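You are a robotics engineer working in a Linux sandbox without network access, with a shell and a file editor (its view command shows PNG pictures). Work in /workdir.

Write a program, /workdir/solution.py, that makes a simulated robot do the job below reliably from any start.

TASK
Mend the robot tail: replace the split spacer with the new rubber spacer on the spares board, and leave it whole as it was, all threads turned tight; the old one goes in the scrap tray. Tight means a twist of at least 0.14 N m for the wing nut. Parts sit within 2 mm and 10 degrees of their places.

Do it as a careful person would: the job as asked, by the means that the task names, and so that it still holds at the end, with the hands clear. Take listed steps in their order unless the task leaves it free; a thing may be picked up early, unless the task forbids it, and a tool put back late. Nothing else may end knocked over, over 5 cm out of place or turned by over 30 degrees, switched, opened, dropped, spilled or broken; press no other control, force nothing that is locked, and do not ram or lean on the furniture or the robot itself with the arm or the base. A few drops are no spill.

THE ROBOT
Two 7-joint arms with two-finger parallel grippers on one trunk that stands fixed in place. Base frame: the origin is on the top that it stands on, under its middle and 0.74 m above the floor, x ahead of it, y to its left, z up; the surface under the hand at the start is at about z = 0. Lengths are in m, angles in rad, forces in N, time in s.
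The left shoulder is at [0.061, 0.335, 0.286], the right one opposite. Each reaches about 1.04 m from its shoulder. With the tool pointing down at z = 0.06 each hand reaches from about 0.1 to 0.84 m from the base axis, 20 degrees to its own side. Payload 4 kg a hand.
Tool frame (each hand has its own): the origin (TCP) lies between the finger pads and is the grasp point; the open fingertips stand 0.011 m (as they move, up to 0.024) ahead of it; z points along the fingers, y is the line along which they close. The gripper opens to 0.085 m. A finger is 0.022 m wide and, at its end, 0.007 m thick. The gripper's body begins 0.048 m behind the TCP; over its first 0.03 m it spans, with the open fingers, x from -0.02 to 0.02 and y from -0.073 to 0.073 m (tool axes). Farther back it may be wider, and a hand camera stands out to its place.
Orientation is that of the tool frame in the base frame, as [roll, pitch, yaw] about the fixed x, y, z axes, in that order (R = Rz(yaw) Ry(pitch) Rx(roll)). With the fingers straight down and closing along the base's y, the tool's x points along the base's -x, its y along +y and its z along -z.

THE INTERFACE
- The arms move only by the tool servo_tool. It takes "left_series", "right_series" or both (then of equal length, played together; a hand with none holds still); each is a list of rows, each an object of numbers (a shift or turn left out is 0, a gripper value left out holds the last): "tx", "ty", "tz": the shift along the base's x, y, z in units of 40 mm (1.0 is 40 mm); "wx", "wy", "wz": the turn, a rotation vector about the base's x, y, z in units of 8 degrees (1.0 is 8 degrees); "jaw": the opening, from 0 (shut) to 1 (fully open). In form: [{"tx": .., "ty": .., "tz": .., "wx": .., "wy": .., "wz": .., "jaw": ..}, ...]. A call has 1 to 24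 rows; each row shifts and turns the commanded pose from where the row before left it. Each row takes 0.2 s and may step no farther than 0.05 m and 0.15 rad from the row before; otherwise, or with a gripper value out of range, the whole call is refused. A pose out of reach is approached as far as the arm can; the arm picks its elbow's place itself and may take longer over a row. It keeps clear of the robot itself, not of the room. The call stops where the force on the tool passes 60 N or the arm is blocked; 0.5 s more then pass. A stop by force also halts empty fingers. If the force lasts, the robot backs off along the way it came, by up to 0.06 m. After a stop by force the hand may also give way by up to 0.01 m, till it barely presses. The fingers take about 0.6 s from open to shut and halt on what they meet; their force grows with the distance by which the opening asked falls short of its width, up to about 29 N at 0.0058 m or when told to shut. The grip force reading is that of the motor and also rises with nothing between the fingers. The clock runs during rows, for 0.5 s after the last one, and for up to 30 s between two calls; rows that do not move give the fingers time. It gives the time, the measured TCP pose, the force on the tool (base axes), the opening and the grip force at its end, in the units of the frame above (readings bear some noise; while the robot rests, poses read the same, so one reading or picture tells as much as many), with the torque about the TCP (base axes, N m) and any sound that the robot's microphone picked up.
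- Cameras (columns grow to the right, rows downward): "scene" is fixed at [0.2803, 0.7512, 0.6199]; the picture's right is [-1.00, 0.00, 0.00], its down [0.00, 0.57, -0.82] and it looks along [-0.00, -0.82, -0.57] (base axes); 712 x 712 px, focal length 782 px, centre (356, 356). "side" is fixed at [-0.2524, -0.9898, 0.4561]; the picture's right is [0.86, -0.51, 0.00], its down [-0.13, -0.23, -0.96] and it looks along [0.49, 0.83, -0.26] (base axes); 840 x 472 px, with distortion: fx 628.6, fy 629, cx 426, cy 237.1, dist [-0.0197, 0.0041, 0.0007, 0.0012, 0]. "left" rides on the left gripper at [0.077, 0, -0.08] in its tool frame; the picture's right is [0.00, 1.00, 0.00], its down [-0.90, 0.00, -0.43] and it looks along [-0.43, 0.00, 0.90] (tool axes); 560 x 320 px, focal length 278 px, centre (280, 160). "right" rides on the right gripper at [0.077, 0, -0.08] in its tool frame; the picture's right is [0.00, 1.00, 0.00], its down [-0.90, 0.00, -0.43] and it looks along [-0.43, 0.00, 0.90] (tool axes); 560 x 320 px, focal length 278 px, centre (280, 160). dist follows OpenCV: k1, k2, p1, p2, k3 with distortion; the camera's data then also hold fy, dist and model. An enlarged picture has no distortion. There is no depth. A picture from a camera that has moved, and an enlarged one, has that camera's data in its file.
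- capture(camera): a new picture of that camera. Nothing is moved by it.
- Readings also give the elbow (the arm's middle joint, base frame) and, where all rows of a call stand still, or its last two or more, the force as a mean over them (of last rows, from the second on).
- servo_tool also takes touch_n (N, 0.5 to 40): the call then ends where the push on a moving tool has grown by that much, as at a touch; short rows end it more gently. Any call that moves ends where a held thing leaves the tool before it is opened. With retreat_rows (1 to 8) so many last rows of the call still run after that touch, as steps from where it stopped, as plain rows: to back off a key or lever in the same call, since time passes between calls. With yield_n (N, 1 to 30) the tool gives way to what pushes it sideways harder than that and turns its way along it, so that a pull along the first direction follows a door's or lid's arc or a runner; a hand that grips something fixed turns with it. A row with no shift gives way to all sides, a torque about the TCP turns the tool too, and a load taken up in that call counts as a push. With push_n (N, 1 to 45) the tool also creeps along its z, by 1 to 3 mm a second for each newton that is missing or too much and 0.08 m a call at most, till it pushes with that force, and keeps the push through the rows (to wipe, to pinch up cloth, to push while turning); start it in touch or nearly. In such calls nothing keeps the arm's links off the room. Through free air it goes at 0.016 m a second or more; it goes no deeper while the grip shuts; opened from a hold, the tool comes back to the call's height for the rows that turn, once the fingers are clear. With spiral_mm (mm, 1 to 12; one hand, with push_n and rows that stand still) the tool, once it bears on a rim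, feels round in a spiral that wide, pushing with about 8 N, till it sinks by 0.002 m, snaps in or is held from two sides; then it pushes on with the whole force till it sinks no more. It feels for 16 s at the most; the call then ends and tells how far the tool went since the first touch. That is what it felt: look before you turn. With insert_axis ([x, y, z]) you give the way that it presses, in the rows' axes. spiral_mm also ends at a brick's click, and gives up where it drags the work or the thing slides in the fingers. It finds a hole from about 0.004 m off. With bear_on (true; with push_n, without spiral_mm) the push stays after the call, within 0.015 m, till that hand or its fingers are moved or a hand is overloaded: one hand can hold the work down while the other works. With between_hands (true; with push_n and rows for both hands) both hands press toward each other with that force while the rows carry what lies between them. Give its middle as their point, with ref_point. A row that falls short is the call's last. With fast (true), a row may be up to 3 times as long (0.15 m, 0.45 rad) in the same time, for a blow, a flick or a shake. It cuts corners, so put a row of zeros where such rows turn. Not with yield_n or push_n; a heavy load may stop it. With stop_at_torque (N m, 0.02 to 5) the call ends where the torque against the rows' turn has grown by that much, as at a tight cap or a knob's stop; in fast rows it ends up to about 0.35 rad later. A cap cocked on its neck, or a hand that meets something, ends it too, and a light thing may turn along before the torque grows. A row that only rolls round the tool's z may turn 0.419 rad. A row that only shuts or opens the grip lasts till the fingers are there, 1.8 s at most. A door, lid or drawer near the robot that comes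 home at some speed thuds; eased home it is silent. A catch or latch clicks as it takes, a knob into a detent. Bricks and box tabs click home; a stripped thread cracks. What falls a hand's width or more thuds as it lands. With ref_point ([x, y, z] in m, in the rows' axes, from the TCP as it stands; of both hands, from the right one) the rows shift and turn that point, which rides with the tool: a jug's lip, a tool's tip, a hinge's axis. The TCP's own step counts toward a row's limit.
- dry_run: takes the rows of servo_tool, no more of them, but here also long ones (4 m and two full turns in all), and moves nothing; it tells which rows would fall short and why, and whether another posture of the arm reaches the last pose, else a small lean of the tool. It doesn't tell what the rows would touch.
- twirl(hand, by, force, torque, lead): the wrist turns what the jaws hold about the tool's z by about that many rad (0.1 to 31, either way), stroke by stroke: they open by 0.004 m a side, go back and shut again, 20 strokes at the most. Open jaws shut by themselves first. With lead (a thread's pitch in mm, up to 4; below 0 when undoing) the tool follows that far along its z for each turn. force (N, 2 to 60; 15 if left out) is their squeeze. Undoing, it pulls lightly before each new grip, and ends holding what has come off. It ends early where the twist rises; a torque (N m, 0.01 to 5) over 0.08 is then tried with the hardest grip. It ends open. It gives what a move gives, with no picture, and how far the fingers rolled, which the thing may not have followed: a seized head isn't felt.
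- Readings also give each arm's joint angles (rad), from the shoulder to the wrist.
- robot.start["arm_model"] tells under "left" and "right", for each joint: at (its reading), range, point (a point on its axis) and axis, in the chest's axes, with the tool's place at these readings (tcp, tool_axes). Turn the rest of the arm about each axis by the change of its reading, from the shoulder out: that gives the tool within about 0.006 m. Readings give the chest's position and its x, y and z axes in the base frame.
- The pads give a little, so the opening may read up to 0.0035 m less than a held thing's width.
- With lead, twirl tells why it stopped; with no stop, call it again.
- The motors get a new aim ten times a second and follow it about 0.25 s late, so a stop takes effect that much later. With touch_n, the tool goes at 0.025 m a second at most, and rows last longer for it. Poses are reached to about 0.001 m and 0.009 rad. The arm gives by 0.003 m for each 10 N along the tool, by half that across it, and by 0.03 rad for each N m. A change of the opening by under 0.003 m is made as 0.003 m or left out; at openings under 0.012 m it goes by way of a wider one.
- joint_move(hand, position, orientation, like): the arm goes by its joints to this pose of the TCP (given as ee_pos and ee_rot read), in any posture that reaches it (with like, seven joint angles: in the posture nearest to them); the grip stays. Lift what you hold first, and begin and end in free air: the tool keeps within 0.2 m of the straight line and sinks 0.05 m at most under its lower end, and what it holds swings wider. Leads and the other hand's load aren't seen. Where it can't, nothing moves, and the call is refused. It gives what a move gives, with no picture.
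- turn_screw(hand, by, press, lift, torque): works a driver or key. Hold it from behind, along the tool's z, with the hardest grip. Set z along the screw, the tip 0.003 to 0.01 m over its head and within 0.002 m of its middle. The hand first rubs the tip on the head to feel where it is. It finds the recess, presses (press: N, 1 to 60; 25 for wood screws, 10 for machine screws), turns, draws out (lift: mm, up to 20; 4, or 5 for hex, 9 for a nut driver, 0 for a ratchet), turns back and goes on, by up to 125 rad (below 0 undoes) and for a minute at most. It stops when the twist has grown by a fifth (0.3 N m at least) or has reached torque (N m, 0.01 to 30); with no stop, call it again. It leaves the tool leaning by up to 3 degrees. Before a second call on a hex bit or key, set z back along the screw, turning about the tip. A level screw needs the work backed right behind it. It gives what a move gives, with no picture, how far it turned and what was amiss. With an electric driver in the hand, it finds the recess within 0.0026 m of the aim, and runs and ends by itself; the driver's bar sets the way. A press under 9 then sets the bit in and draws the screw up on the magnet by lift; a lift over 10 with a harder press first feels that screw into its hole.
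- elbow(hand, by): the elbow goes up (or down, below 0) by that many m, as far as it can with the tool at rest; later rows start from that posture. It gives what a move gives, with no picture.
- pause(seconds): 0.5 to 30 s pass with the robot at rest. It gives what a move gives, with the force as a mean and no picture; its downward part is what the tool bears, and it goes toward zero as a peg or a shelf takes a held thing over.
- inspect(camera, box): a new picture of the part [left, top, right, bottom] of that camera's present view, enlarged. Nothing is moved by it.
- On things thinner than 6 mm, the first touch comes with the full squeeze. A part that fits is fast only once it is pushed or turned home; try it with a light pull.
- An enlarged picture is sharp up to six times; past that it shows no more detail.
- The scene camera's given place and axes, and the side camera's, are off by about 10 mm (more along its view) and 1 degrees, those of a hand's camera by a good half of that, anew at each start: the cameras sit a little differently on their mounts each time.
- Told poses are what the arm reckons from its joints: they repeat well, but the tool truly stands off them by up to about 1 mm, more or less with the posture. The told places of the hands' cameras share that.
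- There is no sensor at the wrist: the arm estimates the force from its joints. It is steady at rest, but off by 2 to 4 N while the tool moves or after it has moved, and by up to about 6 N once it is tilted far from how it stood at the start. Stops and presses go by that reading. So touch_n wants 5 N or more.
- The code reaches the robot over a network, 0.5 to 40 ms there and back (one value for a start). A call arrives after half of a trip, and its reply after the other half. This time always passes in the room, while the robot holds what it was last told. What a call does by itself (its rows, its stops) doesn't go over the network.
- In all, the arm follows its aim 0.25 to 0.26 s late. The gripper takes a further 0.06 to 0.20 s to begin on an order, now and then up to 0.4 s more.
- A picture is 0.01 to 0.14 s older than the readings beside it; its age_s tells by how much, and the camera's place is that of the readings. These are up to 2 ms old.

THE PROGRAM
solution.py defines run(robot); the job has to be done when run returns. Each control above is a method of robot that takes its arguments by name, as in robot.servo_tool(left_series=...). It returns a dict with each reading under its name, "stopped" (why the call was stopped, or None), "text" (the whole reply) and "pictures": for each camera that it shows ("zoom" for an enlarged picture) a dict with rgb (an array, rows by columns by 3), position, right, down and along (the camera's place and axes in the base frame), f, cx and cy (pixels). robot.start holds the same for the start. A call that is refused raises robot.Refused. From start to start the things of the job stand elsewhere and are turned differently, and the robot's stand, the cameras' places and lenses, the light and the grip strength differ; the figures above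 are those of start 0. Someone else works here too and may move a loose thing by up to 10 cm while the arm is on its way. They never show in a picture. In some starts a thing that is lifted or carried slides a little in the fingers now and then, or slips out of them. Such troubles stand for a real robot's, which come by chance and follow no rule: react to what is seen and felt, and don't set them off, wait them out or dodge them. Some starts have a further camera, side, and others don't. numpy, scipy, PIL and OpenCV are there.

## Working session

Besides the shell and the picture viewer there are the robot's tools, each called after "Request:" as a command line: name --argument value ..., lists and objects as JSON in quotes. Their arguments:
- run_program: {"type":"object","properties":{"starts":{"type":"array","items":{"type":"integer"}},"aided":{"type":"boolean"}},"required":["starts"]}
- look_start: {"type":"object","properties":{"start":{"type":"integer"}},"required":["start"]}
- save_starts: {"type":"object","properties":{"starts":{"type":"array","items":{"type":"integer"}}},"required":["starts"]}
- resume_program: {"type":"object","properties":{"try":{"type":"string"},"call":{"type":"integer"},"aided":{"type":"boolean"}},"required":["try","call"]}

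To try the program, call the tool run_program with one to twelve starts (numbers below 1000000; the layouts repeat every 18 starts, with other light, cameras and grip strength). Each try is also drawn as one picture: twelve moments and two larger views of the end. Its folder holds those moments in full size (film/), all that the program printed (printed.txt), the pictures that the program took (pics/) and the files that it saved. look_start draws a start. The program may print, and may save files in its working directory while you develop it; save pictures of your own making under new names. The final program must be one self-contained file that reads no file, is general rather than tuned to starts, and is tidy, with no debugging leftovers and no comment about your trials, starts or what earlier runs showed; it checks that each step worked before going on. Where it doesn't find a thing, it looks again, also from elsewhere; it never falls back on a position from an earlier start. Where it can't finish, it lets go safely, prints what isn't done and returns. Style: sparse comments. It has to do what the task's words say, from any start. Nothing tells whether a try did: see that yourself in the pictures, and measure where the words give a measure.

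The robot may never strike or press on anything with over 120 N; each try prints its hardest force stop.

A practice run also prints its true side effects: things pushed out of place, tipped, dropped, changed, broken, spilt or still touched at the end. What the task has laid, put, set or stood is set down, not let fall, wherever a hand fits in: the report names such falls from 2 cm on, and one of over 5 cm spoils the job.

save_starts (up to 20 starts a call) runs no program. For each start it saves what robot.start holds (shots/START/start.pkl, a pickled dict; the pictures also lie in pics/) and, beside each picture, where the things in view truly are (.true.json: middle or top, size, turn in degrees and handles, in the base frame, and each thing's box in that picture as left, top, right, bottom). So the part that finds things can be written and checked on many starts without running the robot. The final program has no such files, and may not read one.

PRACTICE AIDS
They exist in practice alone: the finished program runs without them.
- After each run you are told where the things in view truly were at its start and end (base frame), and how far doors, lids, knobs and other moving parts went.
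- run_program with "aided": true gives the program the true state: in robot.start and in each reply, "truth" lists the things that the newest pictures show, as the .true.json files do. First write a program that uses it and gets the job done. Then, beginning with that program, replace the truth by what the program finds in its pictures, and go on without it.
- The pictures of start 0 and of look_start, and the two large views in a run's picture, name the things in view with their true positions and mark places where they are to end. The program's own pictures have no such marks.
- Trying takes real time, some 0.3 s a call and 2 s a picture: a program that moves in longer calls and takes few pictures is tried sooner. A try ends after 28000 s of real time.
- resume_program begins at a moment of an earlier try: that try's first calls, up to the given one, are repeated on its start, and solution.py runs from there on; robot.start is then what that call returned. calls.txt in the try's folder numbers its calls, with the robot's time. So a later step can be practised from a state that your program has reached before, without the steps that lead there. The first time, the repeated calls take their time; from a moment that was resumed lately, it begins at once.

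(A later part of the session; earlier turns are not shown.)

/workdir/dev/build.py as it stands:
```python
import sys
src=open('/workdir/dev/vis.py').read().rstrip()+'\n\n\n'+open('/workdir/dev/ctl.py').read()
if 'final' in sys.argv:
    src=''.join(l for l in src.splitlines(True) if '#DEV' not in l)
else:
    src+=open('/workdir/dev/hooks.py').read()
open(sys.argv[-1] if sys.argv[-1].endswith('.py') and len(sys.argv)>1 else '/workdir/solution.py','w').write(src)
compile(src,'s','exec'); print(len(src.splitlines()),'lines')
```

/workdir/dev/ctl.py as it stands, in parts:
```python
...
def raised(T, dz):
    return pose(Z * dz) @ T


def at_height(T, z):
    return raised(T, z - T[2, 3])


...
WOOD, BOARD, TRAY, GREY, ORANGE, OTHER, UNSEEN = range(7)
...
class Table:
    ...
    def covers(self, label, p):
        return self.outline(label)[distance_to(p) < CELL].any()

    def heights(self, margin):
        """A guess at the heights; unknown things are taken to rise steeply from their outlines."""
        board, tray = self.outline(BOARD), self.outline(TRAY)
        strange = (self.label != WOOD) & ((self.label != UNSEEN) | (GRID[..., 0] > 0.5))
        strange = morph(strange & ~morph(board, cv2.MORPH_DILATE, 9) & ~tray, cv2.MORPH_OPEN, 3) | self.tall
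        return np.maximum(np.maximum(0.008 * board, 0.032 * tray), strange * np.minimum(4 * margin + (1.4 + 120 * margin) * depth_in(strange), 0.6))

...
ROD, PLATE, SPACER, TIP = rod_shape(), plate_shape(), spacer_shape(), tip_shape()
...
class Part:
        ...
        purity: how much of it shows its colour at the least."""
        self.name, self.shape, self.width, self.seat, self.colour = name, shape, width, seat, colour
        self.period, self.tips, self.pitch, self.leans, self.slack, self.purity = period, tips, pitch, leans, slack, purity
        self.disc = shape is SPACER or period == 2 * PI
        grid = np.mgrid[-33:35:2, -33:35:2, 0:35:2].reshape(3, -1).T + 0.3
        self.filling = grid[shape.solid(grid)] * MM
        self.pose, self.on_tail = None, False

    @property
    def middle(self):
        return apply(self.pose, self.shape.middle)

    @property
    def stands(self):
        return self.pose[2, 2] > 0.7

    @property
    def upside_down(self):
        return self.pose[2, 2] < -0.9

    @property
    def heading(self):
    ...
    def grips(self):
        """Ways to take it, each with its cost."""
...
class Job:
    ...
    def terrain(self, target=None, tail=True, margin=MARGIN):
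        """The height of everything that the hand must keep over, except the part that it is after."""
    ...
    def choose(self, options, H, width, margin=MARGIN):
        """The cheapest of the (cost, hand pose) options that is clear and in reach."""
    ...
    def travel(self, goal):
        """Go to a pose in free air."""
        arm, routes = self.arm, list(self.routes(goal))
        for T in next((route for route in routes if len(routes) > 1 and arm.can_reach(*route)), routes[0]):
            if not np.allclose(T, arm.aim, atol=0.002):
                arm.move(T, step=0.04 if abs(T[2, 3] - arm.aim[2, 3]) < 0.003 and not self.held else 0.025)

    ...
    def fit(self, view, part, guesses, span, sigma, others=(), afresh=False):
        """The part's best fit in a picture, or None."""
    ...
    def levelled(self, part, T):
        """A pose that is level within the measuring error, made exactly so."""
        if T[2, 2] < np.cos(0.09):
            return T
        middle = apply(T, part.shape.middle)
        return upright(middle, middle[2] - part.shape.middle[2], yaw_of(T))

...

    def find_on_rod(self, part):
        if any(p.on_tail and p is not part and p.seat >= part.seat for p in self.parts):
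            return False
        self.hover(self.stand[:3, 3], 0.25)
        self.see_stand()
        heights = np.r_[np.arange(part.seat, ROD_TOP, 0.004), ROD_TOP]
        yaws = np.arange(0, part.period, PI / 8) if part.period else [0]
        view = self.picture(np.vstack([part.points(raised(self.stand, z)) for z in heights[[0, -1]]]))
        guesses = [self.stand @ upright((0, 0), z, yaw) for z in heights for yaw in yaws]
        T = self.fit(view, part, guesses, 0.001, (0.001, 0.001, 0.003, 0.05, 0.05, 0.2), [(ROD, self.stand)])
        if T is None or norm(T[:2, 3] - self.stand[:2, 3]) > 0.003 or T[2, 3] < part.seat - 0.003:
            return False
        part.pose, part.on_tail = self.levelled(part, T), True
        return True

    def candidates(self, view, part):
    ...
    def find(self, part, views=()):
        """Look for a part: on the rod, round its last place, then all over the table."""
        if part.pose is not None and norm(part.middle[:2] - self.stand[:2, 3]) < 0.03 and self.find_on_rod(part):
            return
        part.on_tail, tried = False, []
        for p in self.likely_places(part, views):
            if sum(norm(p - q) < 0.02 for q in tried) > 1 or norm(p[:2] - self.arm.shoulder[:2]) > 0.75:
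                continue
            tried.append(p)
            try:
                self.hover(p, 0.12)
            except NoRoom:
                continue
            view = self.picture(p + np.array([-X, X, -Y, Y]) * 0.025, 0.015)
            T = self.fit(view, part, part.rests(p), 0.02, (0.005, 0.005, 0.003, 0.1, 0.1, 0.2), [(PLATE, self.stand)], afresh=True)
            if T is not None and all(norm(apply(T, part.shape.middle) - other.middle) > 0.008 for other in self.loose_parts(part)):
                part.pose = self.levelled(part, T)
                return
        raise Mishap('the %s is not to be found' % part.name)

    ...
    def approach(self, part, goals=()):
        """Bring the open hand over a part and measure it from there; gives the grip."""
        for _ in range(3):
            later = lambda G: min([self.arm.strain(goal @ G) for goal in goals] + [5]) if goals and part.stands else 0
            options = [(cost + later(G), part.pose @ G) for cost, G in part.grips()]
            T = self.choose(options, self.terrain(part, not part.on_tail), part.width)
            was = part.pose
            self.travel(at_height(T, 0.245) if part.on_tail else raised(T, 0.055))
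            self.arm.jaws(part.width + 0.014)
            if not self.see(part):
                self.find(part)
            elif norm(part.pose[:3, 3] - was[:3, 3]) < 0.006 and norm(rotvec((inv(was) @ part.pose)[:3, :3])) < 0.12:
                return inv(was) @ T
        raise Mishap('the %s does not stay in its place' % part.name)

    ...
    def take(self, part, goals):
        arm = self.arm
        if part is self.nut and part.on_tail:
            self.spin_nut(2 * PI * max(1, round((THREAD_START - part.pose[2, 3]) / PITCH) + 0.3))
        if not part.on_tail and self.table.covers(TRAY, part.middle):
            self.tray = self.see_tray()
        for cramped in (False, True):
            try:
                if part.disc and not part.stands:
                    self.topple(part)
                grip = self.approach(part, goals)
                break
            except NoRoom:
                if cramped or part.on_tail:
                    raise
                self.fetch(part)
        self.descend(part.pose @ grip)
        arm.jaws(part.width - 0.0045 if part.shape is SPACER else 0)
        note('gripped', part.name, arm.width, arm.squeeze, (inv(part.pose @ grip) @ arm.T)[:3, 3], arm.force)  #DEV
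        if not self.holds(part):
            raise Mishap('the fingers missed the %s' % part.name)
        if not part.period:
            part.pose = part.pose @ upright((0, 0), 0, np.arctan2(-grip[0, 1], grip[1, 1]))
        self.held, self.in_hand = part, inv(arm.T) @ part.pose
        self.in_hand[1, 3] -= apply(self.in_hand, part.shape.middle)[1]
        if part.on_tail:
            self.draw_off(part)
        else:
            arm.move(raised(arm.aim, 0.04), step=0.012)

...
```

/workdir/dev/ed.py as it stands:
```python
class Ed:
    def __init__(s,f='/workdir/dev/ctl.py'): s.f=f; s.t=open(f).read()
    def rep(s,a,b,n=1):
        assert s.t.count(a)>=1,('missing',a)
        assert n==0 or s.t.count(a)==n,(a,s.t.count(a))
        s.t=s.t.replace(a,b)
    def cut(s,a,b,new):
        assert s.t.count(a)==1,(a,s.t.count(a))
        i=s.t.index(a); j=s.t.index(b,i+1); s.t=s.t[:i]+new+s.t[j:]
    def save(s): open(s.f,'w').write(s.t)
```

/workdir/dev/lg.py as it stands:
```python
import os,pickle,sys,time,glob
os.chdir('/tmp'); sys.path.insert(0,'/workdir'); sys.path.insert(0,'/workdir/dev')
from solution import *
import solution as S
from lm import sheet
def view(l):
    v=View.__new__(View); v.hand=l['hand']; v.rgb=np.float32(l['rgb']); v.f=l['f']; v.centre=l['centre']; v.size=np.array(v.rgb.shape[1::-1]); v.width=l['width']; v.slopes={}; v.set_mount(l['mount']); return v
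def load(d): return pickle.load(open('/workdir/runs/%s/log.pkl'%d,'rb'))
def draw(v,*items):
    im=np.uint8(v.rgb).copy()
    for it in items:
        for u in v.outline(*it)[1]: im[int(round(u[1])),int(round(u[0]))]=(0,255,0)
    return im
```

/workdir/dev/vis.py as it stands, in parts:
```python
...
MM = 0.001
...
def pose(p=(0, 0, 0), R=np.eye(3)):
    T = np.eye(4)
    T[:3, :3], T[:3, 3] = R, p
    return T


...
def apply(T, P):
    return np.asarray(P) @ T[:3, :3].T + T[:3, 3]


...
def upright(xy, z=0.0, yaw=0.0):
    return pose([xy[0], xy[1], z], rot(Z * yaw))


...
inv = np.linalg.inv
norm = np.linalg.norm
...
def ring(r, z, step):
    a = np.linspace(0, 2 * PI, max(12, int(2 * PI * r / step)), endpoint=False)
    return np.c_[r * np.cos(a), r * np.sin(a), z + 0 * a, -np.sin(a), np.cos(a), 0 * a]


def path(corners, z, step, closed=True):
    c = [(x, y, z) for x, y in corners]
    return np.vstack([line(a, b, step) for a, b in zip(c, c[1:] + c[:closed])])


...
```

```bash
cd /workdir; sed -n 900,1270p dev/ctl.py
```

```text
        goal = place @ inv(self.in_hand)
        goal = raised(goal, max(0, ground - apply(goal, finger_points(arm.width))[:, 2].min()))
        arm.move(raised(goal, 0.04))
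        short = arm.feel(goal[2, 3] - 0.004, force=6, step=0.004, slack=0.007)
        note('set down', part.name, short - 0.004, arm.force)  #DEV
        if short > 0.008:
            raise Mishap('something is under the %s' % part.name)
        self.release(spread)
        part.pose = self.levelled(part, part.pose)
        arm.move(raised(arm.aim, 0.055), step=0.02)

    def unload(self):
        """Let go just over the bare table, however the part may sit in the fingers."""
        arm, part = self.arm, self.held
        self.in_hand = inv(part.grip(0))
        goal = self.free_spot(part) @ inv(self.in_hand)
        self.travel(raised(goal, 0.05))
        arm.feel(goal[2, 3], force=6, step=0.004, slack=0.007)
        for _ in range(2):
            arm.jaws(arm.width + 0.003)
        self.release(0.01)
        arm.move(raised(arm.aim, 0.055), step=0.02)

    def resting(self, part):
        """How to set the held part down: upright, as nearly so as the hand can lean, or else as it lay."""
        pitch = np.arctan2(self.in_hand[0, 2], -self.in_hand[2, 2])
        lean = np.clip(pitch, *LEAN)
        if abs(pitch - lean) > part.slack and not part.upside_down:
            return part.at_origin(rot(-Z * part.heading) @ part.pose[:3, :3])
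        return np.eye(4) if pitch == lean else part.at_origin((hand_pose((0, 0, 0), 0, lean) @ self.in_hand)[:3, :3])

    def free_spot(self, part):
        room, H = self.table.room(), self.terrain()
        reach = distance_to(self.arm.shoulder)
        for other in self.loose_parts():
            room = np.minimum(room, distance_to(other.middle) - (0.04 if other is self.new else 0.022))
        tail = distance_to(self.stand[:3, 3])
        cost = tail + 4 * np.maximum(0, 0.055 - room) + 2 * np.maximum(0, 0.3 - reach) + 2 * np.maximum(0, reach - 0.6)
        cost[(room < 0.038) | (tail < 0.135) | (reach < 0.255) | (reach > 0.7) | (GRID[..., 0] < 0.135)] = np.inf
        options, now = [], self.arm.twist(self.arm.aim)
        rest = self.resting(part)
        for _ in range(5 if self.in_hand[2, 2] < -0.9 else 20):
            best = np.unravel_index(cost.argmin(), cost.shape)
            for place in (upright(GRID[best], 0, turn) for turn in TURNS):
                T = place @ rest @ inv(self.in_hand)
                later = self.regrip_strain(part, place, H) if rest[2, 2] < 0.7 else 0
                options.append((10 * cost[best] + 0.1 * abs(self.arm.twist(T) - now) + later, T))
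            cost[distance_to(GRID[best]) < 0.04] = np.inf
        lowest = apply(rest @ inv(self.in_hand), finger_points(part.width))[:, 2].min()
        return self.choose(options, H + min(lowest, 0) - 0.003, part.width) @ self.in_hand

    def regrip_strain(self, part, place, H):
        """How awkward it would be to stand up a part that lies along this place's x."""
        T = place @ part.grip(PI, LEAN[0], MM)
        return min(20, 2 * self.arm.strain(T)) if self.clearance(T, cv2.dilate(H, np.ones((7, 7))), hand_points(part.width + 0.014)) > 0 else 20

    def lay_aside(self, part):
        for _ in range(3):
            try:
                place = self.free_spot(part)
            except NoRoom:
                self.unload()
                raise
            goal = place @ inv(self.in_hand)
            self.travel(at_height(goal, 0.2) @ pose(-0.02 * X))
            self.map_table()
            if self.table.room()[distance_to(place[:3, 3]) < CELL].max() > 0.033:
                break
        self.set_down(place)
        if not self.see(part):
            self.find(part)

    def scrap(self, part):
        tray = self.tray = self.see_tray()
        poses = [tray @ upright((0, 0), 0, turn) @ inv(self.in_hand) for turn in TURNS]
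        H = self.terrain()
        H[self.table.outline(TRAY) & (abs(apply(inv(tray), GRID)[..., :2]) > (0.06, 0.05)).any(-1)] = 0
        goal = self.choose([(3 * abs(T[:3, 1] @ tray[:3, 1]), T) for T in poses], H - 0.008, part.width - 0.006)
        self.set_down(goal @ self.in_hand, tray[2, 3], 0.008)
        if not self.see(part):
            self.find(part)

    # ------------------------------------------------------------ putting together

    def put_on(self, part):
        arm = self.arm
        options = [(cost, seat @ inv(self.in_hand)) for cost, seat in self.seats(part)]
        seat = inv(self.stand) @ self.choose(options, self.terrain(tail=False), part.width) @ self.in_hand
        goal = lambda z, shift=0: at_height(pose(shift * np.ones(3)) @ self.stand @ seat, z) @ inv(self.in_hand)
        for forward, sideways in ((0, 0), (0, 0), (1.2, 0), (-1.2, 0), (0, 1.2), (0, -1.2)):
            ahead = np.cross(goal(0)[:3, 1], -Z)
            look = goal(ROD_TOP + 0.038, -0.035 * ahead)
            self.travel(look @ pose(R=rot(Y * max(0, -np.arcsin(look[2, 0])))))
            self.see_hold()
            if apply(inv(self.in_hand), finger_points(arm.width))[:, 2].min() < -1.5 * MM:
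                self.lay_aside(part)
                raise Mishap('the %s has slid in the fingers' % part.name)
            self.see_rod()
            shift = (forward * ahead + sideways * goal(0)[:3, 1]) * MM
            arm.move(goal(ROD_TOP + 0.016, shift), step=0.02)
            arm.settle(goal(ROD_TOP + 0.004, shift), step=0.01)
            if self.press_tip(goal(part.seat)) if part is self.tip else self.slide_down(part, goal):
                part.on_tail = True
                self.release()
                part.pose = at_height(self.stand @ seat, THREAD_START if part is self.nut else part.seat)
                arm.move(at_height(arm.aim, 0.245), step=0.02)
                if not self.see(part):
                    self.find(part)
                return
            arm.feel(goal(ROD_TOP + 0.015)[2, 3], force=10)
        raise Mishap('the %s does not go onto the rod' % part.name)

    def slide_down(self, part, goal):
        arm = self.arm
        rest = THREAD_START if part is self.nut else part.seat
        bottom = goal(rest)[2, 3] - 0.003
        above = arm.feel(bottom, force=6, step=0.004, slack=4.5 * MM) - 0.003
        note('slid', part.name, above, arm.force)  #DEV
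        enough = 0.012 if part.shape is SPACER else 0.003
        for turn in (0.05, -0.1, 0.05):
            if above < enough - 1.5 * MM or rest + above > ROD_TOP - 0.003:
                break
            arm.push(self.stand @ upright((0, 0), 0, turn) @ inv(self.stand) @ arm.aim)
            above = arm.feel(bottom, force=9, step=0.003, slack=4.5 * MM) - 0.003
            note('slid', part.name, above, arm.force)  #DEV
        return above < enough

    def press_tip(self, home):
        arm = self.arm
        for _ in range(2):
            arm.push(at_height(arm.aim, home[2, 3] - 0.006), step=0.003, touch_n=20)
            note('pressed', arm.T[2, 3] - home[2, 3], arm.force, arm.text[-60:])  #DEV
            if 'snap' in arm.text or arm.T[2, 3] < home[2, 3] + 1.5 * MM:
                return True
        return False

    # ------------------------------------------------------------ the wing nut

    def nut_hand(self, twist, dz=0.0):
        return hand_pose(np.r_[self.stand[:2, 3], self.nut.pose[2, 3] + dz + self.nut.tips + reach_of(self.nut.width)], twist)

    def grip_wings(self, direction):
        """Grip the wing tips where the wrist has room to turn this way; gives the twist and the room."""
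        arm, nut = self.arm, self.nut
        first = arm.easy_twist(self.nut_hand(0)) - direction * 2.2
        twist = first + direction * ((direction * (yaw_of(nut.pose) + PI / 2 - first) + 0.02) % PI - 0.02)
        arm.jaws(0.05)
        arm.move(self.nut_hand(twist), turn=0.25)
        arm.settle(self.nut_hand(twist))
        arm.jaws(0)
        if abs(arm.width - nut.width) > 0.0015:
            raise Mishap('the fingers missed the wings')
        return twist, min(PI, 4.4 - abs(twist - first))

    def turn_nut(self, twist, by):
        lead = by / (2 * PI) * PITCH
        self.arm.push(self.nut_hand(twist + by, lead * (2 if by < 0 else 1)))
        z = np.clip(self.nut.pose[2, 3] + lead, self.nut.seat, THREAD_START)
        self.nut.pose = upright(self.stand[:2, 3], z, twist + by - PI / 2)

    def spin_nut(self, angle):
        """Turn the nut on the rod, half a turn a stroke; above zero undoes it."""
        arm, direction = self.arm, np.sign(angle)
        grip = self.approach(self.nut)
        self.descend(self.nut.pose @ grip)
        while abs(angle) > 0.01:
            twist, room = self.grip_wings(direction)
            by = direction * min(room, abs(angle))
            self.turn_nut(twist, by)
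            angle -= by
            note('stroke', angle / 2 / PI, arm.width, arm.torque, arm.force, arm.roll)  #DEV
        arm.jaws(0.05)
        arm.move(at_height(arm.aim, 0.245), step=0.02)

    def see_wings(self):
        """The yaws of the nut and of the stand, seen past the fingers; None if they aren't clear."""
        view = self.picture(np.vstack([self.nut.points(), apply(self.stand, PLATE.marks[:, :3] * MM)]), 0.004)
        guesses = [self.nut.pose @ upright((0, 0), 0, yaw) for yaw in (0, 0.15, 0.3)]
        T = self.fit(view, self.nut, guesses, 0.002, (0.002, 0.002, 5e-4, 1e-3, 1e-3, 0.2), [(ROD, self.stand)])
        score, stand = self.fit_plate(view, self.stand, (-0.2, -0.1, 0), 0.004)
        return None if T is None or score < 0.3 else np.array([yaw_of(T), yaw_of(stand)])

    def look_down_on_nut(self, turns):
        """The yaws of the nut, which may have made one of these turns, and of the stand, seen from above."""
        nut = self.nut
        self.arm.move(at_height(self.arm.aim, 0.245), step=0.02)
        self.see_stand()
        view = self.picture(nut.points(), 0.016)
        guesses = [nut.pose @ upright((0, 0), 0, yaw) for yaw in turns]
        T = self.fit(view, nut, guesses, 0.003, (0.003, 0.003, 0.001, 0.02, 0.02, 0.2), [(ROD, self.stand)])
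        if T is None or T[2, 3] > nut.seat + 3 * MM:
            raise Mishap('the wing nut has not run down the thread')
        nut.pose = upright(T[:2, 3], nut.seat, yaw_of(T))
        self.move_stand(upright(T[:2, 3], 0, yaw_of(self.stand)))
        return np.array([yaw_of(T), yaw_of(self.stand)])

    def snug_nut(self):
        """One stroke in small steps; True once the nut lags behind the fingers or takes the stand along."""
        self.descend(self.nut.pose @ self.approach(self.nut))
        twist, room = self.grip_wings(-1)
        first, stopped = self.see_wings(), False
        for turned in np.arange(0.2, room, 0.2):
            self.turn_nut(twist - turned + 0.2, -0.2)
            now = self.see_wings()
            stopped = first is None or now is None or wrap(now[0] - first[0] + turned, PI) > 0.075 or wrap(now[1] - first[1]) < -0.04
            note('  lag', None if first is None or now is None else np.degrees(wrap(now - first + (turned, 0), PI)), self.arm.torque)  #DEV
            if stopped:
                break
        self.arm.jaws(0.05)
        return stopped

    def tighten_nut(self):
        """Bear on the wings' faces in short strokes; True once the nut holds against more than the twist asked."""
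        arm, nut = self.arm, self.nut
        before = self.look_down_on_nut((0, 0.15, 0.3))
        for _ in range(4):
            middle = arm.easy_twist(self.nut_hand(0)) + 0.3
            twist = middle + wrap(yaw_of(nut.pose) - middle, PI)
            self.descend(self.nut_hand(twist, MM))
            arm.jaws(0)
            if abs(arm.width - HUB) > 1.5 * MM:
                raise Mishap('the fingers missed the hub of the wing nut')
            arm.push(self.nut_hand(twist - 0.47, MM), turn=0.07)
            held = arm.torque
            arm.jaws(0.05)
            held -= arm.torque
            after = self.look_down_on_nut(np.arange(5) * -0.12)
            nut_turn, stand_turn = wrap(before - after, PI)
            note('tighten', held, np.degrees(nut_turn), np.degrees(stand_turn))  #DEV
            if nut_turn - stand_turn > 0.3:
                return False
            if held > 1.7 * TIGHT or held > TIGHT and stand_turn > 0.04:
                return True
            before = after
        return False

    def screw_down(self, attempt):
        nut, turns = self.nut, FREE_TURNS
        if attempt:
            self.find(nut)
            if not self.seated(nut):
                self.bring(nut, self.put_on, self.seated)
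            turns = (nut.pose[2, 3] - nut.seat) / PITCH - 0.6
        if turns > 0.2:
            self.spin_nut(-2 * PI * turns)
        self.look_down_on_nut([0])
        for _ in range(8):
            if self.snug_nut() and self.tighten_nut():
                return
            self.arm.move(at_height(self.arm.aim, 0.245), step=0.02)
        raise Mishap('the wing nut does not come tight')

    # ------------------------------------------------------------ the job

    def seated(self, part):
        rest = THREAD_START if part is self.nut else part.seat
        yaw = wrap(yaw_of(part.pose) - yaw_of(self.stand)) if part.period == 2 * PI else 0
        return part.on_tail and part.pose[2, 3] < rest + 1.8 * MM and part.pose[2, 2] > np.cos(0.14) and abs(yaw) < 0.14

    def in_tray(self, part):
        return self.tray is not None and not part.on_tail and (abs(apply(inv(self.tray), part.middle)) < (0.05, 0.04, 0.02)).all()

    def recover(self):
        """Get clear after a mishap, keeping what is still held."""
        arm = self.arm
        arm.read(self.robot.pause(seconds=1.0))
        arm.aim = arm.T
        if self.held and not self.holds(self.held):
            self.release()
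        elif not self.held:
            arm.jaws(max(arm.width, 0.05))
        if arm.aim[2, 3] < 0.24:
            arm.feel(0.25 if arm.aim[2, 3] > 0.1 else arm.aim[2, 3] + 0.05, force=12)
            arm.aim = arm.T

    def keep_trying(self, step, tries=8):
        for attempt in range(tries):
            try:
                return step(attempt)
            except self.troubles as mishap:
                note('MISHAP', repr(mishap), '' if isinstance(mishap, Mishap) else _tb.format_exc()[-600:])  #DEV
                last = mishap
                try:
                    self.recover()
                    if attempt % 2 and isinstance(mishap, NoRoom):
                        self.take_posture()
                except self.troubles:
                    continue
        raise last

    def bring(self, part, place, is_there):
        def step(attempt):
            if attempt and not self.held:
                self.find(part)
                if is_there(part):
                    return
            if not self.held:
                self.take(part, self.goals(part, place))
            for _ in range(5):
                if self.in_hand[2, 2] < (-0.7 if part.shape is SPACER else -0.98):
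                    break
                self.lay_aside(part)
                self.take(part, self.goals(part, place))
            else:
                raise Mishap('the %s does not stand up' % part.name)
            place(part)
            if not is_there(part):
                raise Mishap('the %s did not end in its place' % part.name)
        note('=== bring', part.name, place.__name__)  #DEV
        self.keep_trying(step)

    def prepare(self):
        right = self.other_arm
        right.move(at_height(right.aim, 0.4))
        park = hand_pose((0.28, -0.62, 0.42), 0)
        right.move(hand_pose(park[:3, 3], swing_twist(right.aim)[1] + right.easy_twist(park) - right.easy_twist(right.aim)))
        self.take_posture()

        def step(attempt):
            views = self.survey()
            self.table = Table(views)
            self.calibrate(self.rough_stand(views))
            return views
        views = self.keep_trying(step, 3)
        for part in self.stack + [self.split]:
            part.pose, part.on_tail = raised(self.stand, part.seat), True
        for view in views:
            view.set_mount(self.mount)
            self.table.note(view, self.known_things(view), lasting=True)
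        self.keep_trying(lambda attempt: self.find(self.new, views[:2 * (attempt == 0)]), 2)

    def steps(self):
        steps = [('find the tail and the new spacer', self.prepare)]
        for part in self.stack:
            steps.append(('take off the ' + part.name, partial(self.bring, part, self.lay_aside, lambda p: not p.on_tail)))
        steps.append(('put the split spacer in the scrap tray', partial(self.bring, self.split, self.scrap, self.in_tray)))
        for part in [self.new] + self.stack[::-1]:
            steps.append(('fit the ' + part.name, partial(self.bring, part, self.put_on, self.seated)))
            if part is self.nut:
                steps.append(('tighten the wing nut', partial(self.keep_trying, self.screw_down, 4)))
        return steps

    def withdraw(self):
        """Set down what is still held and take the hand clear."""
        def step(attempt):
            if self.held:
                self.unload()
            self.rise(0.32)
        self.keep_trying(step, 3)


def run(robot):
    job = Job(robot)
    steps = job.steps()
    try:
        while steps:
            steps[0][1]()
            steps.pop(0)
    except job.troubles as trouble:
        note('GIVE UP', repr(trouble))  #DEV
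        print('Stopped: %s. Not done: %s.' % (trouble, '; '.join(name for name, _ in steps)))
    try:
        job.withdraw()
    except job.troubles as trouble:
        print('The hand is not clear: %s.' % trouble)
```

```bash
cd /workdir; cat dev/vis.py; cat dev/hooks.py; cat dev/t25.py
```

```text
"""Mend the robot tail: strip it down to the split spacer, scrap that, and build it up again with the new one.

The left hand does all the work and finds everything with its own camera, by fitting the parts' outlines to the pictures.
"""
from functools import partial
from itertools import groupby, product

import cv2
import numpy as np
from scipy.spatial.transform import Rotation

PI = np.pi
MM = 0.001
X, Y, Z = np.eye(3)


def pose(p=(0, 0, 0), R=np.eye(3)):
    T = np.eye(4)
    T[:3, :3], T[:3, 3] = R, p
    return T


def rot(v):
    return Rotation.from_rotvec(v).as_matrix()


def rotvec(R):
    return Rotation.from_matrix(R).as_rotvec()


def apply(T, P):
    return np.asarray(P) @ T[:3, :3].T + T[:3, 3]


def nudged(T, d):
    """T shifted by d[:3] and turned by d[3:], both in its own axes."""
    return T @ pose(d[:3], rot(d[3:]))


def upright(xy, z=0.0, yaw=0.0):
    return pose([xy[0], xy[1], z], rot(Z * yaw))


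def yaw_of(T):
    return np.arctan2(T[1, 0], T[0, 0])


def wrap(a, period=2 * PI):
    return (a + period / 2) % period - period / 2


inv = np.linalg.inv
norm = np.linalg.norm


# ---------------------------------------------------------------- shapes (drawn in mm)

def line(a, b, step):
    a, b = np.array(a, float), np.array(b, float)
    n = max(1, int(round(norm(b - a) / step)))
    P = a + np.outer((np.arange(n) + 0.5) / n, b - a)
    return np.c_[P, np.tile((b - a) / norm(b - a), (n, 1))]


def ring(r, z, step):
    a = np.linspace(0, 2 * PI, max(12, int(2 * PI * r / step)), endpoint=False)
    return np.c_[r * np.cos(a), r * np.sin(a), z + 0 * a, -np.sin(a), np.cos(a), 0 * a]


def path(corners, z, step, closed=True):
    c = [(x, y, z) for x, y in corners]
    return np.vstack([line(a, b, step) for a, b in zip(c, c[1:] + c[:closed])])


def square(h):
    return [(h, h), (-h, h), (-h, -h), (h, -h)]


def turned(profile):
    r, z = np.transpose(profile)
    return lambda P: np.hypot(P[..., 0], P[..., 1]) < np.interp(P[..., 2], z, r, -1, -1)


def box(low, high):
    return lambda P: ((P > low) & (P < high)).all(-1)


class Shape:
    """A solid about its z axis: marked edges, round flanks that give outlines, and what blocks the sight."""

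    def __init__(self, marks, flanks, solid, step=1.0, stretch=(1, 1, 1)):
        self.marks, self.flanks, self.solid, self.step = np.vstack(marks), flanks, solid, step
        self.unit = np.multiply(stretch, MM)
        self.middle = np.array([0, 0, (self.marks[:, 2].min() + self.marks[:, 2].max()) / 2 * MM])
        self.radius = norm(self.marks[:, :3] * MM - self.middle, axis=1).max()

    def edges(self, eye):
        eye = eye / self.unit
        E = [self.marks]
        for (r0, z0), (r1, z1) in self.flanks:
            c = (r0 + (eye[2] - z0) * (r1 - r0) / (z1 - z0)) / max(np.hypot(*eye[:2]), 1e-6)
            if abs(c) < 1:
                for a in np.arctan2(eye[1], eye[0]) + np.arccos(c) * np.array([-1, 1]):
                    d = np.array([np.cos(a), np.sin(a), 0])
                    E.append(line(d * r0 + Z * z0, d * r1 + Z * z1, self.step))
        E = np.vstack(E)
        return E[:, :3] * self.unit, E[:, 3:]

    def hides(self, P, eye):
        ray = (eye - P) / norm(eye - P, axis=1, keepdims=True)
        return self.solid(P[:, None] / self.unit + ray[:, None] * np.geomspace(0.4, 130, 48)[:, None]).any(1)


def fin_outline(r):
    root = np.sqrt(r * r - 5.3 ** 2)
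    return [(root, 5.3), (r + 13.1, 2), (r + 13.1, -2), (root, -5.3)]


def finned(r, z):
    disc, blade = turned([(r, z), (r, z + 16)]), box((0, -5.3, z), (r + 13.1, 5.3, z + 16))
    return lambda P: disc(P) | blade(P) & (abs(P[..., 1]) < 2 + (r + 13.1 - P[..., 0]) * 0.235)


def segment_shape(r):
    rims = np.vstack([ring(r + 0.08, 16, 1.2), ring(r + 0.08, 0, 2)])
    rims = rims[(rims[:, 0] < 0) | (abs(rims[:, 1]) > 5.3)]
    fin, body, hole = fin_outline(r), finned(r, 0), box((-4.3, -4.3, -1), (4.3, 4.3, 17))
    marks = [rims, path(fin, 16, 0.8, False), path(fin, 0, 2, False), path(square(4.3), 16, 0.7), path(square(4.3), 0, 0.7)]
    return Shape(marks, [((r, 0), (r, 16))], lambda P: body(P) & ~hole(P))


def spacer_shape(stretch=(1, 1, 1)):
    outer = [(15.3, 0), (16.5, 1.2), (16.5, 8.8), (15.3, 10)]
    inner = [(7.2, -0.01), (6, 1.2), (6, 8.8), (7.2, 10.01)]
    return Shape([ring(r, z, 1.2) for r, z in outer + inner], [outer[1:3]], lambda P: turned(outer)(P) & ~turned(inner)(P), 1.0, stretch)


def tip_shape(stretch=(1, 1, 1)):
    profile = [(8.9, 0), (9, 17), (2.5, 34)]
    return Shape([ring(8.9, 0, 0.7), ring(9, 17, 2), ring(2.5, 34, 0.4)], [profile[:2], profile[1:]], turned(profile), 0.7, stretch)


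def nut_shape():
    hub = [(6.95, 0), (6.95, 8), (6.4, 9)]
    bore = [(3.1, -1), (3.1, 8.4), (3.95, 9.01)]
    wing = box((4.9, -1.8, 3.6), (16.85, 1.8, 14.2))
    marks = [ring(6.95, 0, 1.5), ring(6.95, 8, 0.8), ring(6.4, 9, 0.7), ring(3.95, 9, 0.4), ring(3.3, 0, 0.5)]
    for s in (-1, 1):
        marks.append(path([(4.9 * s, 1.8), (16.85 * s, 1.8), (16.85 * s, -1.8), (4.9 * s, -1.8)], 14.2, 0.7))
        marks.append(path([(7 * s, 1.8), (16.85 * s, 1.8), (16.85 * s, -1.8), (7 * s, -1.8)], 3.6, 1.5, False))
    return Shape(marks, [hub[:2]], lambda P: turned(hub)(P) & ~turned(bore)(P) | wing(P) | wing(P * [-1, 1, 1]))


def rod_shape():
    thread = [(3, 147), (3, 175.5), (2, 177)]
    bar = box((-4, -4, 20), (4, 4, 144))
    return Shape([ring(2, 177, 0.25), ring(3, 175.5, 0.5)], [((3, 164), (3, 175.5))], lambda P: turned(thread)(P) | bar(P), 0.6)


def plate_shape():
    sides = [line(rot(Z * a) @ (52, -46, z), rot(Z * a) @ (52, 46, z), 3) for a in np.arange(4) * PI / 2 for z in (0, 14)]
    column = turned([(31, 0), (31, 45), (20, 120), (16, 147)])
    return Shape(sides, [], lambda P: box((-52, -52, 0), (52, 52, 14))(P) | column(P))


def fins_shape(levels):
    bodies = [finned(r, z) for r, z in levels]
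    marks = [path(fin_outline(r), z + 16, 1, False) for r, z in levels]
    return Shape(marks, [], lambda P: np.any([body(P) for body in bodies], 0))


# ---------------------------------------------------------------- pictures

CAMERA = pose([0.0768, 0, -0.08], np.array([[0, -0.903, -0.4296], [1, 0, 0], [0, -0.4296, 0.903]]))


class View:
    """One picture of the hand camera, with the hand's pose and the camera's mount."""

    def __init__(self, picture, tcp, mount, width):
        axes = np.array([picture[k] for k in ('right', 'down', 'along')], float).T
        self.hand = pose(tcp, rot(rotvec(axes @ CAMERA[:3, :3].T)))
        self.rgb = np.asarray(picture['rgb'], np.float32)
        self.f, self.centre = picture['f'], np.array([picture['cx'], picture['cy']]) - 0.5
        self.size = np.array(self.rgb.shape[1::-1])
        self.width, self.slopes = width, {}
        self.set_mount(mount)

    def set_mount(self, mount):
        self.camera = self.hand @ mount
        self.eye = self.camera[:3, 3]

    def project(self, P):
        C = (P - self.eye) @ self.camera[:3, :3]
        return self.centre + self.f * C[..., :2] / np.maximum(C[..., 2:], 1e-3)

    def ground(self, uv, z):
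        ray = np.concatenate([(uv - self.centre) / self.f, np.ones_like(uv[..., :1], float)], -1) @ self.camera[:3, :3].T
        return self.eye + ray * (z - self.eye[2]) / np.minimum(ray[..., 2:], -1e-3)

    def inside(self, uv, margin=2):
        return ((uv > margin) & (uv < self.size - 1 - margin)).all(-1)

    def sample(self, image, uv):
        return cv2.remap(image, np.float32(uv).reshape(-1, uv.shape[-2], 2), None, cv2.INTER_LINEAR).reshape(uv.shape[:-1] + (-1,))

    def contrast(self, uv, n, blur):
        """How sharply the colour changes at these pixels along n rather than across it."""
        if blur not in self.slopes:
            r, g, b = cv2.GaussianBlur(self.rgb, (0, 0), blur).transpose(2, 0, 1)
            level = cv2.GaussianBlur(self.rgb.mean(2), (0, 0), 6)[..., None] + 25
            gy, gx = np.gradient(np.dstack([(r + g + b) / 3, 0.8 * (r - b), g - (r + b) / 2]), axis=(0, 1)) / level * blur * 2.5
            self.slopes[blur] = np.dstack([(gx * gx).sum(2), (gx * gy).sum(2), (gy * gy).sum(2)]).astype(np.float32)
        J = self.sample(self.slopes[blur], uv)
        along = J[..., 0] * n[..., 0] ** 2 + 2 * J[..., 1] * n[..., 0] * n[..., 1] + J[..., 2] * n[..., 1] ** 2
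        return np.sqrt(np.maximum(along, 0)) - np.sqrt(np.maximum(J[..., 0] + J[..., 2] - along, 0))

    def behind_fingers(self, P):
        tool = inv(self.hand)
        P, eye = apply(tool, P), apply(tool, self.eye)
        S = P[:, None] + (eye - P)[:, None] * np.linspace(0.01, 0.8, 40)[:, None]
        tips = reach_of(self.width)
        return ((abs(S[..., 0]) < 0.0115) & (abs(S[..., 1]) > self.width / 2) & (S[..., 2] < tips)
                & (abs(S[..., 1]) < self.width / 2 + 0.007 + 0.6 * (tips - S[..., 2]))).any(1)

    def outline(self, shape, T, others=()):
        """The shape's edge points that this picture should show: in its own frame, as pixels, and their normals."""
        eye = apply(inv(T), self.eye)
        P, along = shape.edges(eye)
        W = apply(T, P)
        uv = self.project(W)
        keep = self.inside(uv) & ~shape.hides(P, eye) & ~self.behind_fingers(W)
        for other, place in others:
            keep &= ~other.hides(apply(inv(place), W), apply(inv(place), self.eye))
        d = (self.project(apply(T, P + along * 1e-4)) - uv)[keep]
        return P[keep], uv[keep], d[:, ::-1] * [1, -1] / (norm(d, axis=1, keepdims=True) + 1e-9)

    def colour(self, P):
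        uv = self.project(P)
        return self.sample(self.rgb, uv[self.inside(uv)][None])[0] if self.inside(uv).any() else np.zeros((0, 3))


def reach_of(width):
    """How far the fingertips stand ahead of the TCP."""
    return np.interp(width, [0.017, 0.033, 0.038, 0.05, 0.085], [0.024, 0.023, 0.0225, 0.0208, 0.011])


def strength(c):
    c = np.maximum(c, 0)
    return c * c / (c * c + 0.05 ** 2)


def slide(view, shape, T, span, others=()):
    """The best level shift of T within span, and its score."""
    P, uv, n = view.outline(shape, T, others)
    if len(P) < 20:
        return 0.0, T
    middle = apply(T, shape.middle)
    reach = min(span * view.f / norm(middle - view.eye), 90)
    stride = max(2.0, reach / 16)
    steps = np.arange(-int(reach / stride), int(reach / stride) + 1) * stride
    shifts = np.stack(np.meshgrid(steps, steps), -1).reshape(-1, 2)
    few = np.linspace(0, len(P) - 1, min(len(P), 110)).astype(int)
    scores = strength(view.contrast(uv[few] + shifts[:, None], n[few], 2.0 if stride < 3.5 else 3.0)).mean(1)
    shift = view.ground(view.project(middle) + shifts[scores.argmax()], middle[2]) - middle
    return scores.max(), pose(shift) @ T


def matches(view, shape, T, reach, others=()):
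    """For each edge point, the nearest strong edge of the picture along its normal."""
    P, uv, n = view.outline(shape, T, others)
    if len(P) == 0:
        return P, uv, n, np.zeros(0), np.zeros(0)
    s = np.arange(-reach, reach + 0.1, 0.5)
    c = view.contrast(uv[:, None] + s[:, None] * n[:, None], n[:, None], 1.0)
    peak = np.zeros(c.shape, bool)
    peak[:, 1:-1] = (c[:, 1:-1] >= c[:, :-2]) & (c[:, 1:-1] > c[:, 2:])
    worth = np.sqrt(np.maximum(c, 0)) * peak * np.exp(-(s / reach) ** 2 * 1.5)
    k, rows = np.clip(worth.argmax(1), 1, len(s) - 2), np.arange(len(P))
    a, b, d = c[rows, k - 1], c[rows, k], c[rows, k + 1]
    off = s[k] + np.clip(0.25 * (a - d) / (a - 2 * b + d - 1e-9), -0.5, 0.5)
    return P, uv + off[:, None] * n, n, strength(b) * peak[rows, k], off


def agreement(found, within):
    """The share of the edge points that have a strong edge within about so many pixels."""
    weight, off = found[3:]
    return float((weight * np.exp(-(off / within) ** 2)).mean()) if len(off) >= 20 else 0.0


def misfit(view, T, found):
    P, uv, n = found[:3]
    return ((view.project(apply(T, P)) - uv) * n).sum(1)


def solve(errors, x, weight, scales):
    """Robust Gauss-Newton on pixel errors, with a unit prior on x."""
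    for scale in scales:
        e = errors(x)
        J = np.array([errors(x + d) - e for d in np.eye(len(x)) * 1e-3]).T * 1e3
        w = 0.25 * weight / (scale ** 2 + e ** 2)
        x = x - np.linalg.solve(J.T @ (J * w[:, None]) + np.eye(len(x)), J.T @ (w * e) + x)
    return x


def refine(view, shape, T, sigma, others=(), prior=None):
    """Fit the pose to the picture's edges; sigma tells how far each of its six values may stray from the prior."""
    sigma = np.array(sigma, float)
    prior = T if prior is None else prior
    D = inv(prior) @ T
    x = np.r_[D[:3, 3], rotvec(D[:3, :3])] / sigma
    for reach, scale in ((7, 3), (4, 1.5), (3, 1), (2.5, 0.7)):
        found = matches(view, shape, nudged(prior, x * sigma), reach, others)
        if len(found[0]) < 20:
            return 0.0, T
        x = solve(lambda x: misfit(view, nudged(prior, x * sigma), found), x, found[3], [scale] * 3)
    T = nudged(prior, x * sigma)
    return agreement(matches(view, shape, T, 2.5, others), 1.2), T


def locate(view, shape, guesses, span, sigma, others=(), keep=3):
    """The best fit near any of the guessed poses: (score, pose)."""
    starts = sorted((slide(view, shape, T, span, others) for T in guesses), key=lambda s: -s[0])
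    return max((refine(view, shape, T, sigma, others) for _, T in starts[:keep]), key=lambda s: s[0])


# ---- dev hooks
import pickle as _pk, traceback as _tb, os as _os
_out = open('out.txt', 'w'); _S = {'n': 0, 'job': None, 'truth': None, 'log': []}
_os.makedirs('sk', exist_ok=True)
def _fmt(x):
    if isinstance(x, (float, np.floating)): return '%.4g' % round(float(x), 4)
    if isinstance(x, (np.ndarray, tuple)): return str(np.round(np.array(x, float), 4).tolist()).replace(' ', '')
    return str(x).replace('\n', ' ')
def note(*a):
    _out.write('%5.0f %s\n' % (_S['job'].arm.time, ' '.join(_fmt(x) for x in a))); _out.flush()
def truth(part, T):
    names = {'tip': 'tail tip', 'wing nut': 'wing nut', 'split spacer': 'split spacer'}
    name = names.get(part.name, 'tail segment' if part.period else 'rubber spacer')
    c = apply(T, part.shape.middle + (X * 0.0065 if name == 'tail segment' else 0))
    ts = [t for t in _S['truth'] or [] if t['name'] == name and 'centre' in t]
    if not ts: return ''
    t = min(ts, key=lambda t: norm(c - t['centre']))
    return 'err %s yaw %s tilt %s' % (_fmt(np.round((c - t['centre']) * 1000, 1)), t['yaw'], t['tilt'])
def sketch(view, tag, *items):
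    im = np.clip(view.rgb, 0, 255).astype(np.uint8).copy()
    for it in items:
        for u in view.outline(*it)[1]: im[int(round(u[1])), int(round(u[0]))] = (0, 255, 0)
    _S['n'] += 1
    cv2.imwrite('sk_%03d_t%d_%s.jpg' % (_S['n'], _S['job'].arm.time, tag.replace(' ', '')), im[..., ::-1], [cv2.IMWRITE_JPEG_QUALITY, 88])
    _S['log'].append(dict(tag=tag, t=_S['job'].arm.time, rgb=np.uint8(view.rgb), hand=view.hand, mount=inv(view.hand) @ view.camera, f=view.f, centre=view.centre, width=view.width,
                          items=[it[1] for it in items], truth=_S['truth'], stand=_S['job'].stand))
class _Spy:
    def __init__(s, r): s._r = r
    def __getattr__(s, k):
        f = getattr(s._r, k)
        if k in ('start', 'Refused'): return f
        def g(**kw):
            o = f(**kw)
            if k in ('capture', 'inspect'): _S['truth'] = o.get('truth')
            if k == 'dry_run' and 'fall short' in o['text']: note('   dry', o['text'][:150])
            if k != 'dry_run':
                ex = [l for l in o['text'].split('\n') if l.startswith(('heard', 'left hand', 'right hand'))]
                if ex: note('   >>', ex)
                if o.get('stopped') and 'as was asked' not in o['stopped']: note('   STOP', o['stopped'])
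            return o
        return g
_init = Job.__init__
def _init2(s, r): _init(s, r); _S['job'] = s
Job.__init__ = _init2
_run = run
def run(robot):
    try:
        _run(_Spy(robot)); note('END')
    except BaseException:
        note('CRASH', _tb.format_exc()[-900:])
    finally:
        _pk.dump(_S['log'], open('log.pkl', 'wb'))
        j = _S['job']
        if j.table is not None and j.stand is not None:
            pal = np.array([(190, 160, 120), (100, 160, 120), (200, 30, 30), (170, 170, 180), (250, 120, 0), (120, 0, 160), (0, 0, 0)], np.uint8)
            im = np.hstack([pal[j.table.label], np.dstack([np.uint8(np.sqrt(j.terrain() / 0.28) * 255)] * 3)])
            cv2.imwrite('map.png', im[..., ::-1])
import re as _re
_START = int((_re.findall(r'start(\d+)', _os.getcwd()) or [0])[-1])
def _drop(j, part, k):
    rng = np.random.default_rng(_START * 10 + k)
    a, r = rng.uniform(-PI, PI), rng.choice([0.004, 0.012, 0.025, 0.035, 0.05])
    p = j.stand[:3, 3] + (r * np.cos(a), r * np.sin(a), rng.uniform(0.225, 0.24))
    pitch = 0
    if k % 2 and part is not j.tip:
        p, pitch = j.stand[:3, 3] + (-0.03, 0.1, 0.1), 1.2
    def get(att):
        if not j.held:
            if att: j.find(part)
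            j.take(part, [])
        if pitch:
            G = j.choose([(0, hand_pose(p + d, t, pitch * 0.98)) for t in TURNS for d in (0, np.array([0, -0.2, 0]))], j.terrain() + 0.03, 0.04)
            j.travel(G)
        else:
            j.travel(hand_pose(p, j.arm.easy_twist(hand_pose(p, 0)) + rng.uniform(-1, 1)))
    j.keep_trying(get)
    j.release(); j.arm.read(j.robot.pause(seconds=2.5))
    j.robot.capture(camera='scene')
    names = {'tip': 'tail tip', 'wing nut': 'wing nut'}
    t = [t for t in _S['truth'] or [] if t['name'] == names.get(part.name, 'tail segment' if part.period else 'rubber spacer') and t['centre'][2] < 0.035 + 0.2 * (not part.disc)]
    note('=== DROP', part.name, 'r', r, 'pitch', pitch, [(np.round(np.array(u['centre']) - j.stand[:3, 3], 3).tolist(), u['tilt']) for u in t])
    part.pose = j.arm.T @ j.in_hand
    j.keep_trying(lambda a: j.find(part), 2)
    j.bring(part, j.lay_aside, lambda p: not p.on_tail and p.pose[2, 2] > 0.99)
    note('=== RECOVERED')
_steps = Job.steps
def _steps2(j):
    s = _steps(j)
    if 1000 <= _START < 2000: return s[:2] + [('drop', partial(_drop, j, j.tip, k)) for k in range(5)]
    if 2000 <= _START < 3000: return s[:3] + [('drop', partial(_drop, j, j.nut, k)) for k in range(4)]
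    if 3000 <= _START < 4000: return s[:4] + [('drop', partial(_drop, j, j.upper, k)) for k in range(5)]
    if 4000 <= _START < 5000: return s[:1] + [('drop', partial(_drop, j, j.new, k)) for k in range(8)]
    return s
Job.steps = _steps2
from lg import *
class R:
    start=pickle.load(open('/workdir/shots/0/start.pkl','rb')); Refused=KeyError
j=Job(R); P={p.name:p for p in j.parts}
S.note=lambda *a: last.append(a); S.sketch=lambda *a: None
ims=[]
for d in sorted(glob.glob('/workdir/runs/02[34]_start[12]00*')):
    L=pickle.load(open(d+'/log.pkl','rb')); n=0
    j.table=Table([view(l) for l in L if l['tag']=='seek'][:1])
    for a,l in zip(L,L[1:]):
        if a['tag']!='stand' or l['tag'] not in('tip','wing nut'): continue
        p=P[l['tag']]; v=view(l); j.stand=l['stand']; last=[]
        t=[t['centre'] for t in l['truth'] or [] if t['name'] in (p.name,'tail '+p.name) and 'centre' in t]
        there=bool(t) and t[0][2]>0.1; n+=1
        if n>4: break
        yaws=np.arange(0,p.period,PI/8) if p.period else [0]
        G=[j.stand@upright(xy,z-0.0025,yaw) for xy in ring(0.012,0,1) for z in {j.nut.seat,p.seat} for yaw in yaws]
        T=j.fit(v,p,G,0.004,(0.003,0.003,0.002,0.05,0.05,0.2),[(ROD,j.stand)])
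        print(d[-13:],int(l['t']),p.name,'there' if there else '-',T is not None,'%.2f'%last[0][3],'%.2f'%last[0][4],(last[0][5]-j.stand[:3,3]).round(3),(np.array(t[0])-j.stand[:3,3]).round(3) if there else '')
        if there and T is not None and len(ims)<4 and n<9: ims.append(draw(v,(p.shape,T,[(ROD,j.stand)])))
cv2.imwrite('/tmp/m.png',np.hstack(ims[:3])[...,::-1])
```

```bash
cd /workdir; cp dev/ctl.py dev/ctl_024b.py; cat > /tmp/e.py <<'EOF'
import sys; sys.path.insert(0,'/workdir/dev')
from ed import Ed
e=Ed()
e.rep('''    def find_on_rod(self, part):
        if any(''','''    def find_on_tail(self, part):
        """Look for a part on the rod, and for a small one perched beside it."""
        if any(''')
e.rep('''for z in heights[[0, -1]]]))
        guesses = [self.stand @ upright((0, 0), z, yaw) for z in heights for yaw in yaws]
        T = self.fit(view, part, guesses, 0.001, (0.001, 0.001, 0.003, 0.05, 0.05, 0.2), [(ROD, self.stand)])
        if T is None or norm(T[:2, 3] - self.stand[:2, 3]) > 0.003 or T[2, 3] < part.seat - 0.003:
            return False
        part.pose, part.on_tail = self.levelled(part, T), True
        return True
''','''for z in heights[[0, -1]]]), 0.012 if part.disc else 0.018)
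        guesses = [self.stand @ upright((0, 0), z, yaw) for z in heights for yaw in yaws]
        T = self.fit(view, part, guesses, 0.001, (0.001, 0.001, 0.003, 0.05, 0.05, 0.2), [(ROD, self.stand)])
        part.on_tail = T is not None and norm(T[:2, 3] - self.stand[:2, 3]) < 0.003 and T[2, 3] > part.seat - 0.003
        if not part.on_tail:
            guesses = [self.stand @ upright(xy, z - 2.5 * MM, yaw) for xy in ring(0.012, 0, 1) for z in {self.nut.seat, part.seat} for yaw in yaws]
            T = None if part.disc else self.fit(view, part, guesses, 0.004, (0.003, 0.003, 0.002, 0.05, 0.05, 0.2), [(ROD, self.stand)])
        if T is not None:
            part.pose = self.levelled(part, T)
        return T is not None
''')
e.rep('''< 0.03 and self.find_on_rod(part):''','''< 0.03 and self.find_on_tail(part):''')
e.rep('''            if sum(norm(p - q) < 0.02 for q in tried) > 1 or norm(p[:2] - self.arm.shoulder[:2]) > 0.75:
                continue
''','''            own, other = (norm(p[:2] - arm.shoulder[:2]) for arm in (self.arm, self.other_arm))
            if sum(norm(p - q) < 0.02 for q in tried) > 1 or not 0.1 < own < 0.75 or other < 0.1:
                continue
''')
e.rep('''    @property
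    def upside_down(self):''','''    @property
    def is_low(self):
        return self.pose[2, 3] < 0.08

    @property
    def upside_down(self):''')
e.rep('''            options = [(cost + later(G), part.pose @ G) for cost, G in part.grips()]
            T = self.choose(options, self.terrain(part, not part.on_tail), part.width)
            was = part.pose
            self.travel(at_height(T, 0.245) if part.on_tail else raised(T, 0.055))
''','''            to_rod = Z * 0 if part.is_low or part.on_tail else apply(inv(part.pose), self.stand[:3, 3]) * (1, 1, 0)
            options = [(cost + later(G) + 1000 * abs(to_rod @ G[:3, 1]), part.pose @ G) for cost, G in part.grips()]
            T = self.choose(options, self.terrain(part, part.is_low), part.width)
            was = part.pose
            self.travel(raised(T, 0.055) if part.is_low else at_height(T, 0.245))
''')
e.rep('''self.lay_aside, lambda p: not p.on_tail)))''','''self.lay_aside, lambda p: p.is_low)))''')
e.rep('''                if cramped or part.on_tail:
                    raise''','''                if cramped or not part.is_low:
                    raise''')
e.rep('''        if not part.on_tail and self.table.covers(TRAY, part.middle):''','''        if part.is_low and self.table.covers(TRAY, part.middle):''')
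e.save()
EOF
python3 /tmp/e.py; python3 dev/build.py; grep -n "on_tail" dev/ctl.py
```

```text
1696 lines
281:        self.pose, self.on_tail = None, False
328:        if self.on_tail:
384:        return [p for p in self.parts if p.pose is not None and not p.on_tail and p not in (self.held, but)]
391:        if target is not None and not target.on_tail:
511:            if part.on_tail:
649:        if part.on_tail:
687:    def find_on_tail(self, part):
689:        if any(p.on_tail and p is not part and p.seat >= part.seat for p in self.parts):
698:        part.on_tail = T is not None and norm(T[:2, 3] - self.stand[:2, 3]) < 0.003 and T[2, 3] > part.seat - 0.003
699:        if not part.on_tail:
737:        if part.pose is not None and norm(part.middle[:2] - self.stand[:2, 3]) < 0.03 and self.find_on_tail(part):
739:        part.on_tail, tried = False, []
794:            to_rod = Z * 0 if part.is_low or part.on_tail else apply(inv(part.pose), self.stand[:3, 3]) * (1, 1, 0)
820:        if part is self.nut and part.on_tail:
843:        if part.on_tail:
897:        part.on_tail = False
1012:                part.on_tail = True
1167:        return part.on_tail and part.pose[2, 3] < rest + 1.8 * MM and part.pose[2, 2] > np.cos(0.14) and abs(yaw) < 0.14
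1170:        return self.tray is not None and not part.on_tail and (abs(apply(inv(self.tray), part.middle)) < (0.05, 0.04, 0.02)).all()
1235:            part.pose, part.on_tail = raised(self.stand, part.seat), True
```

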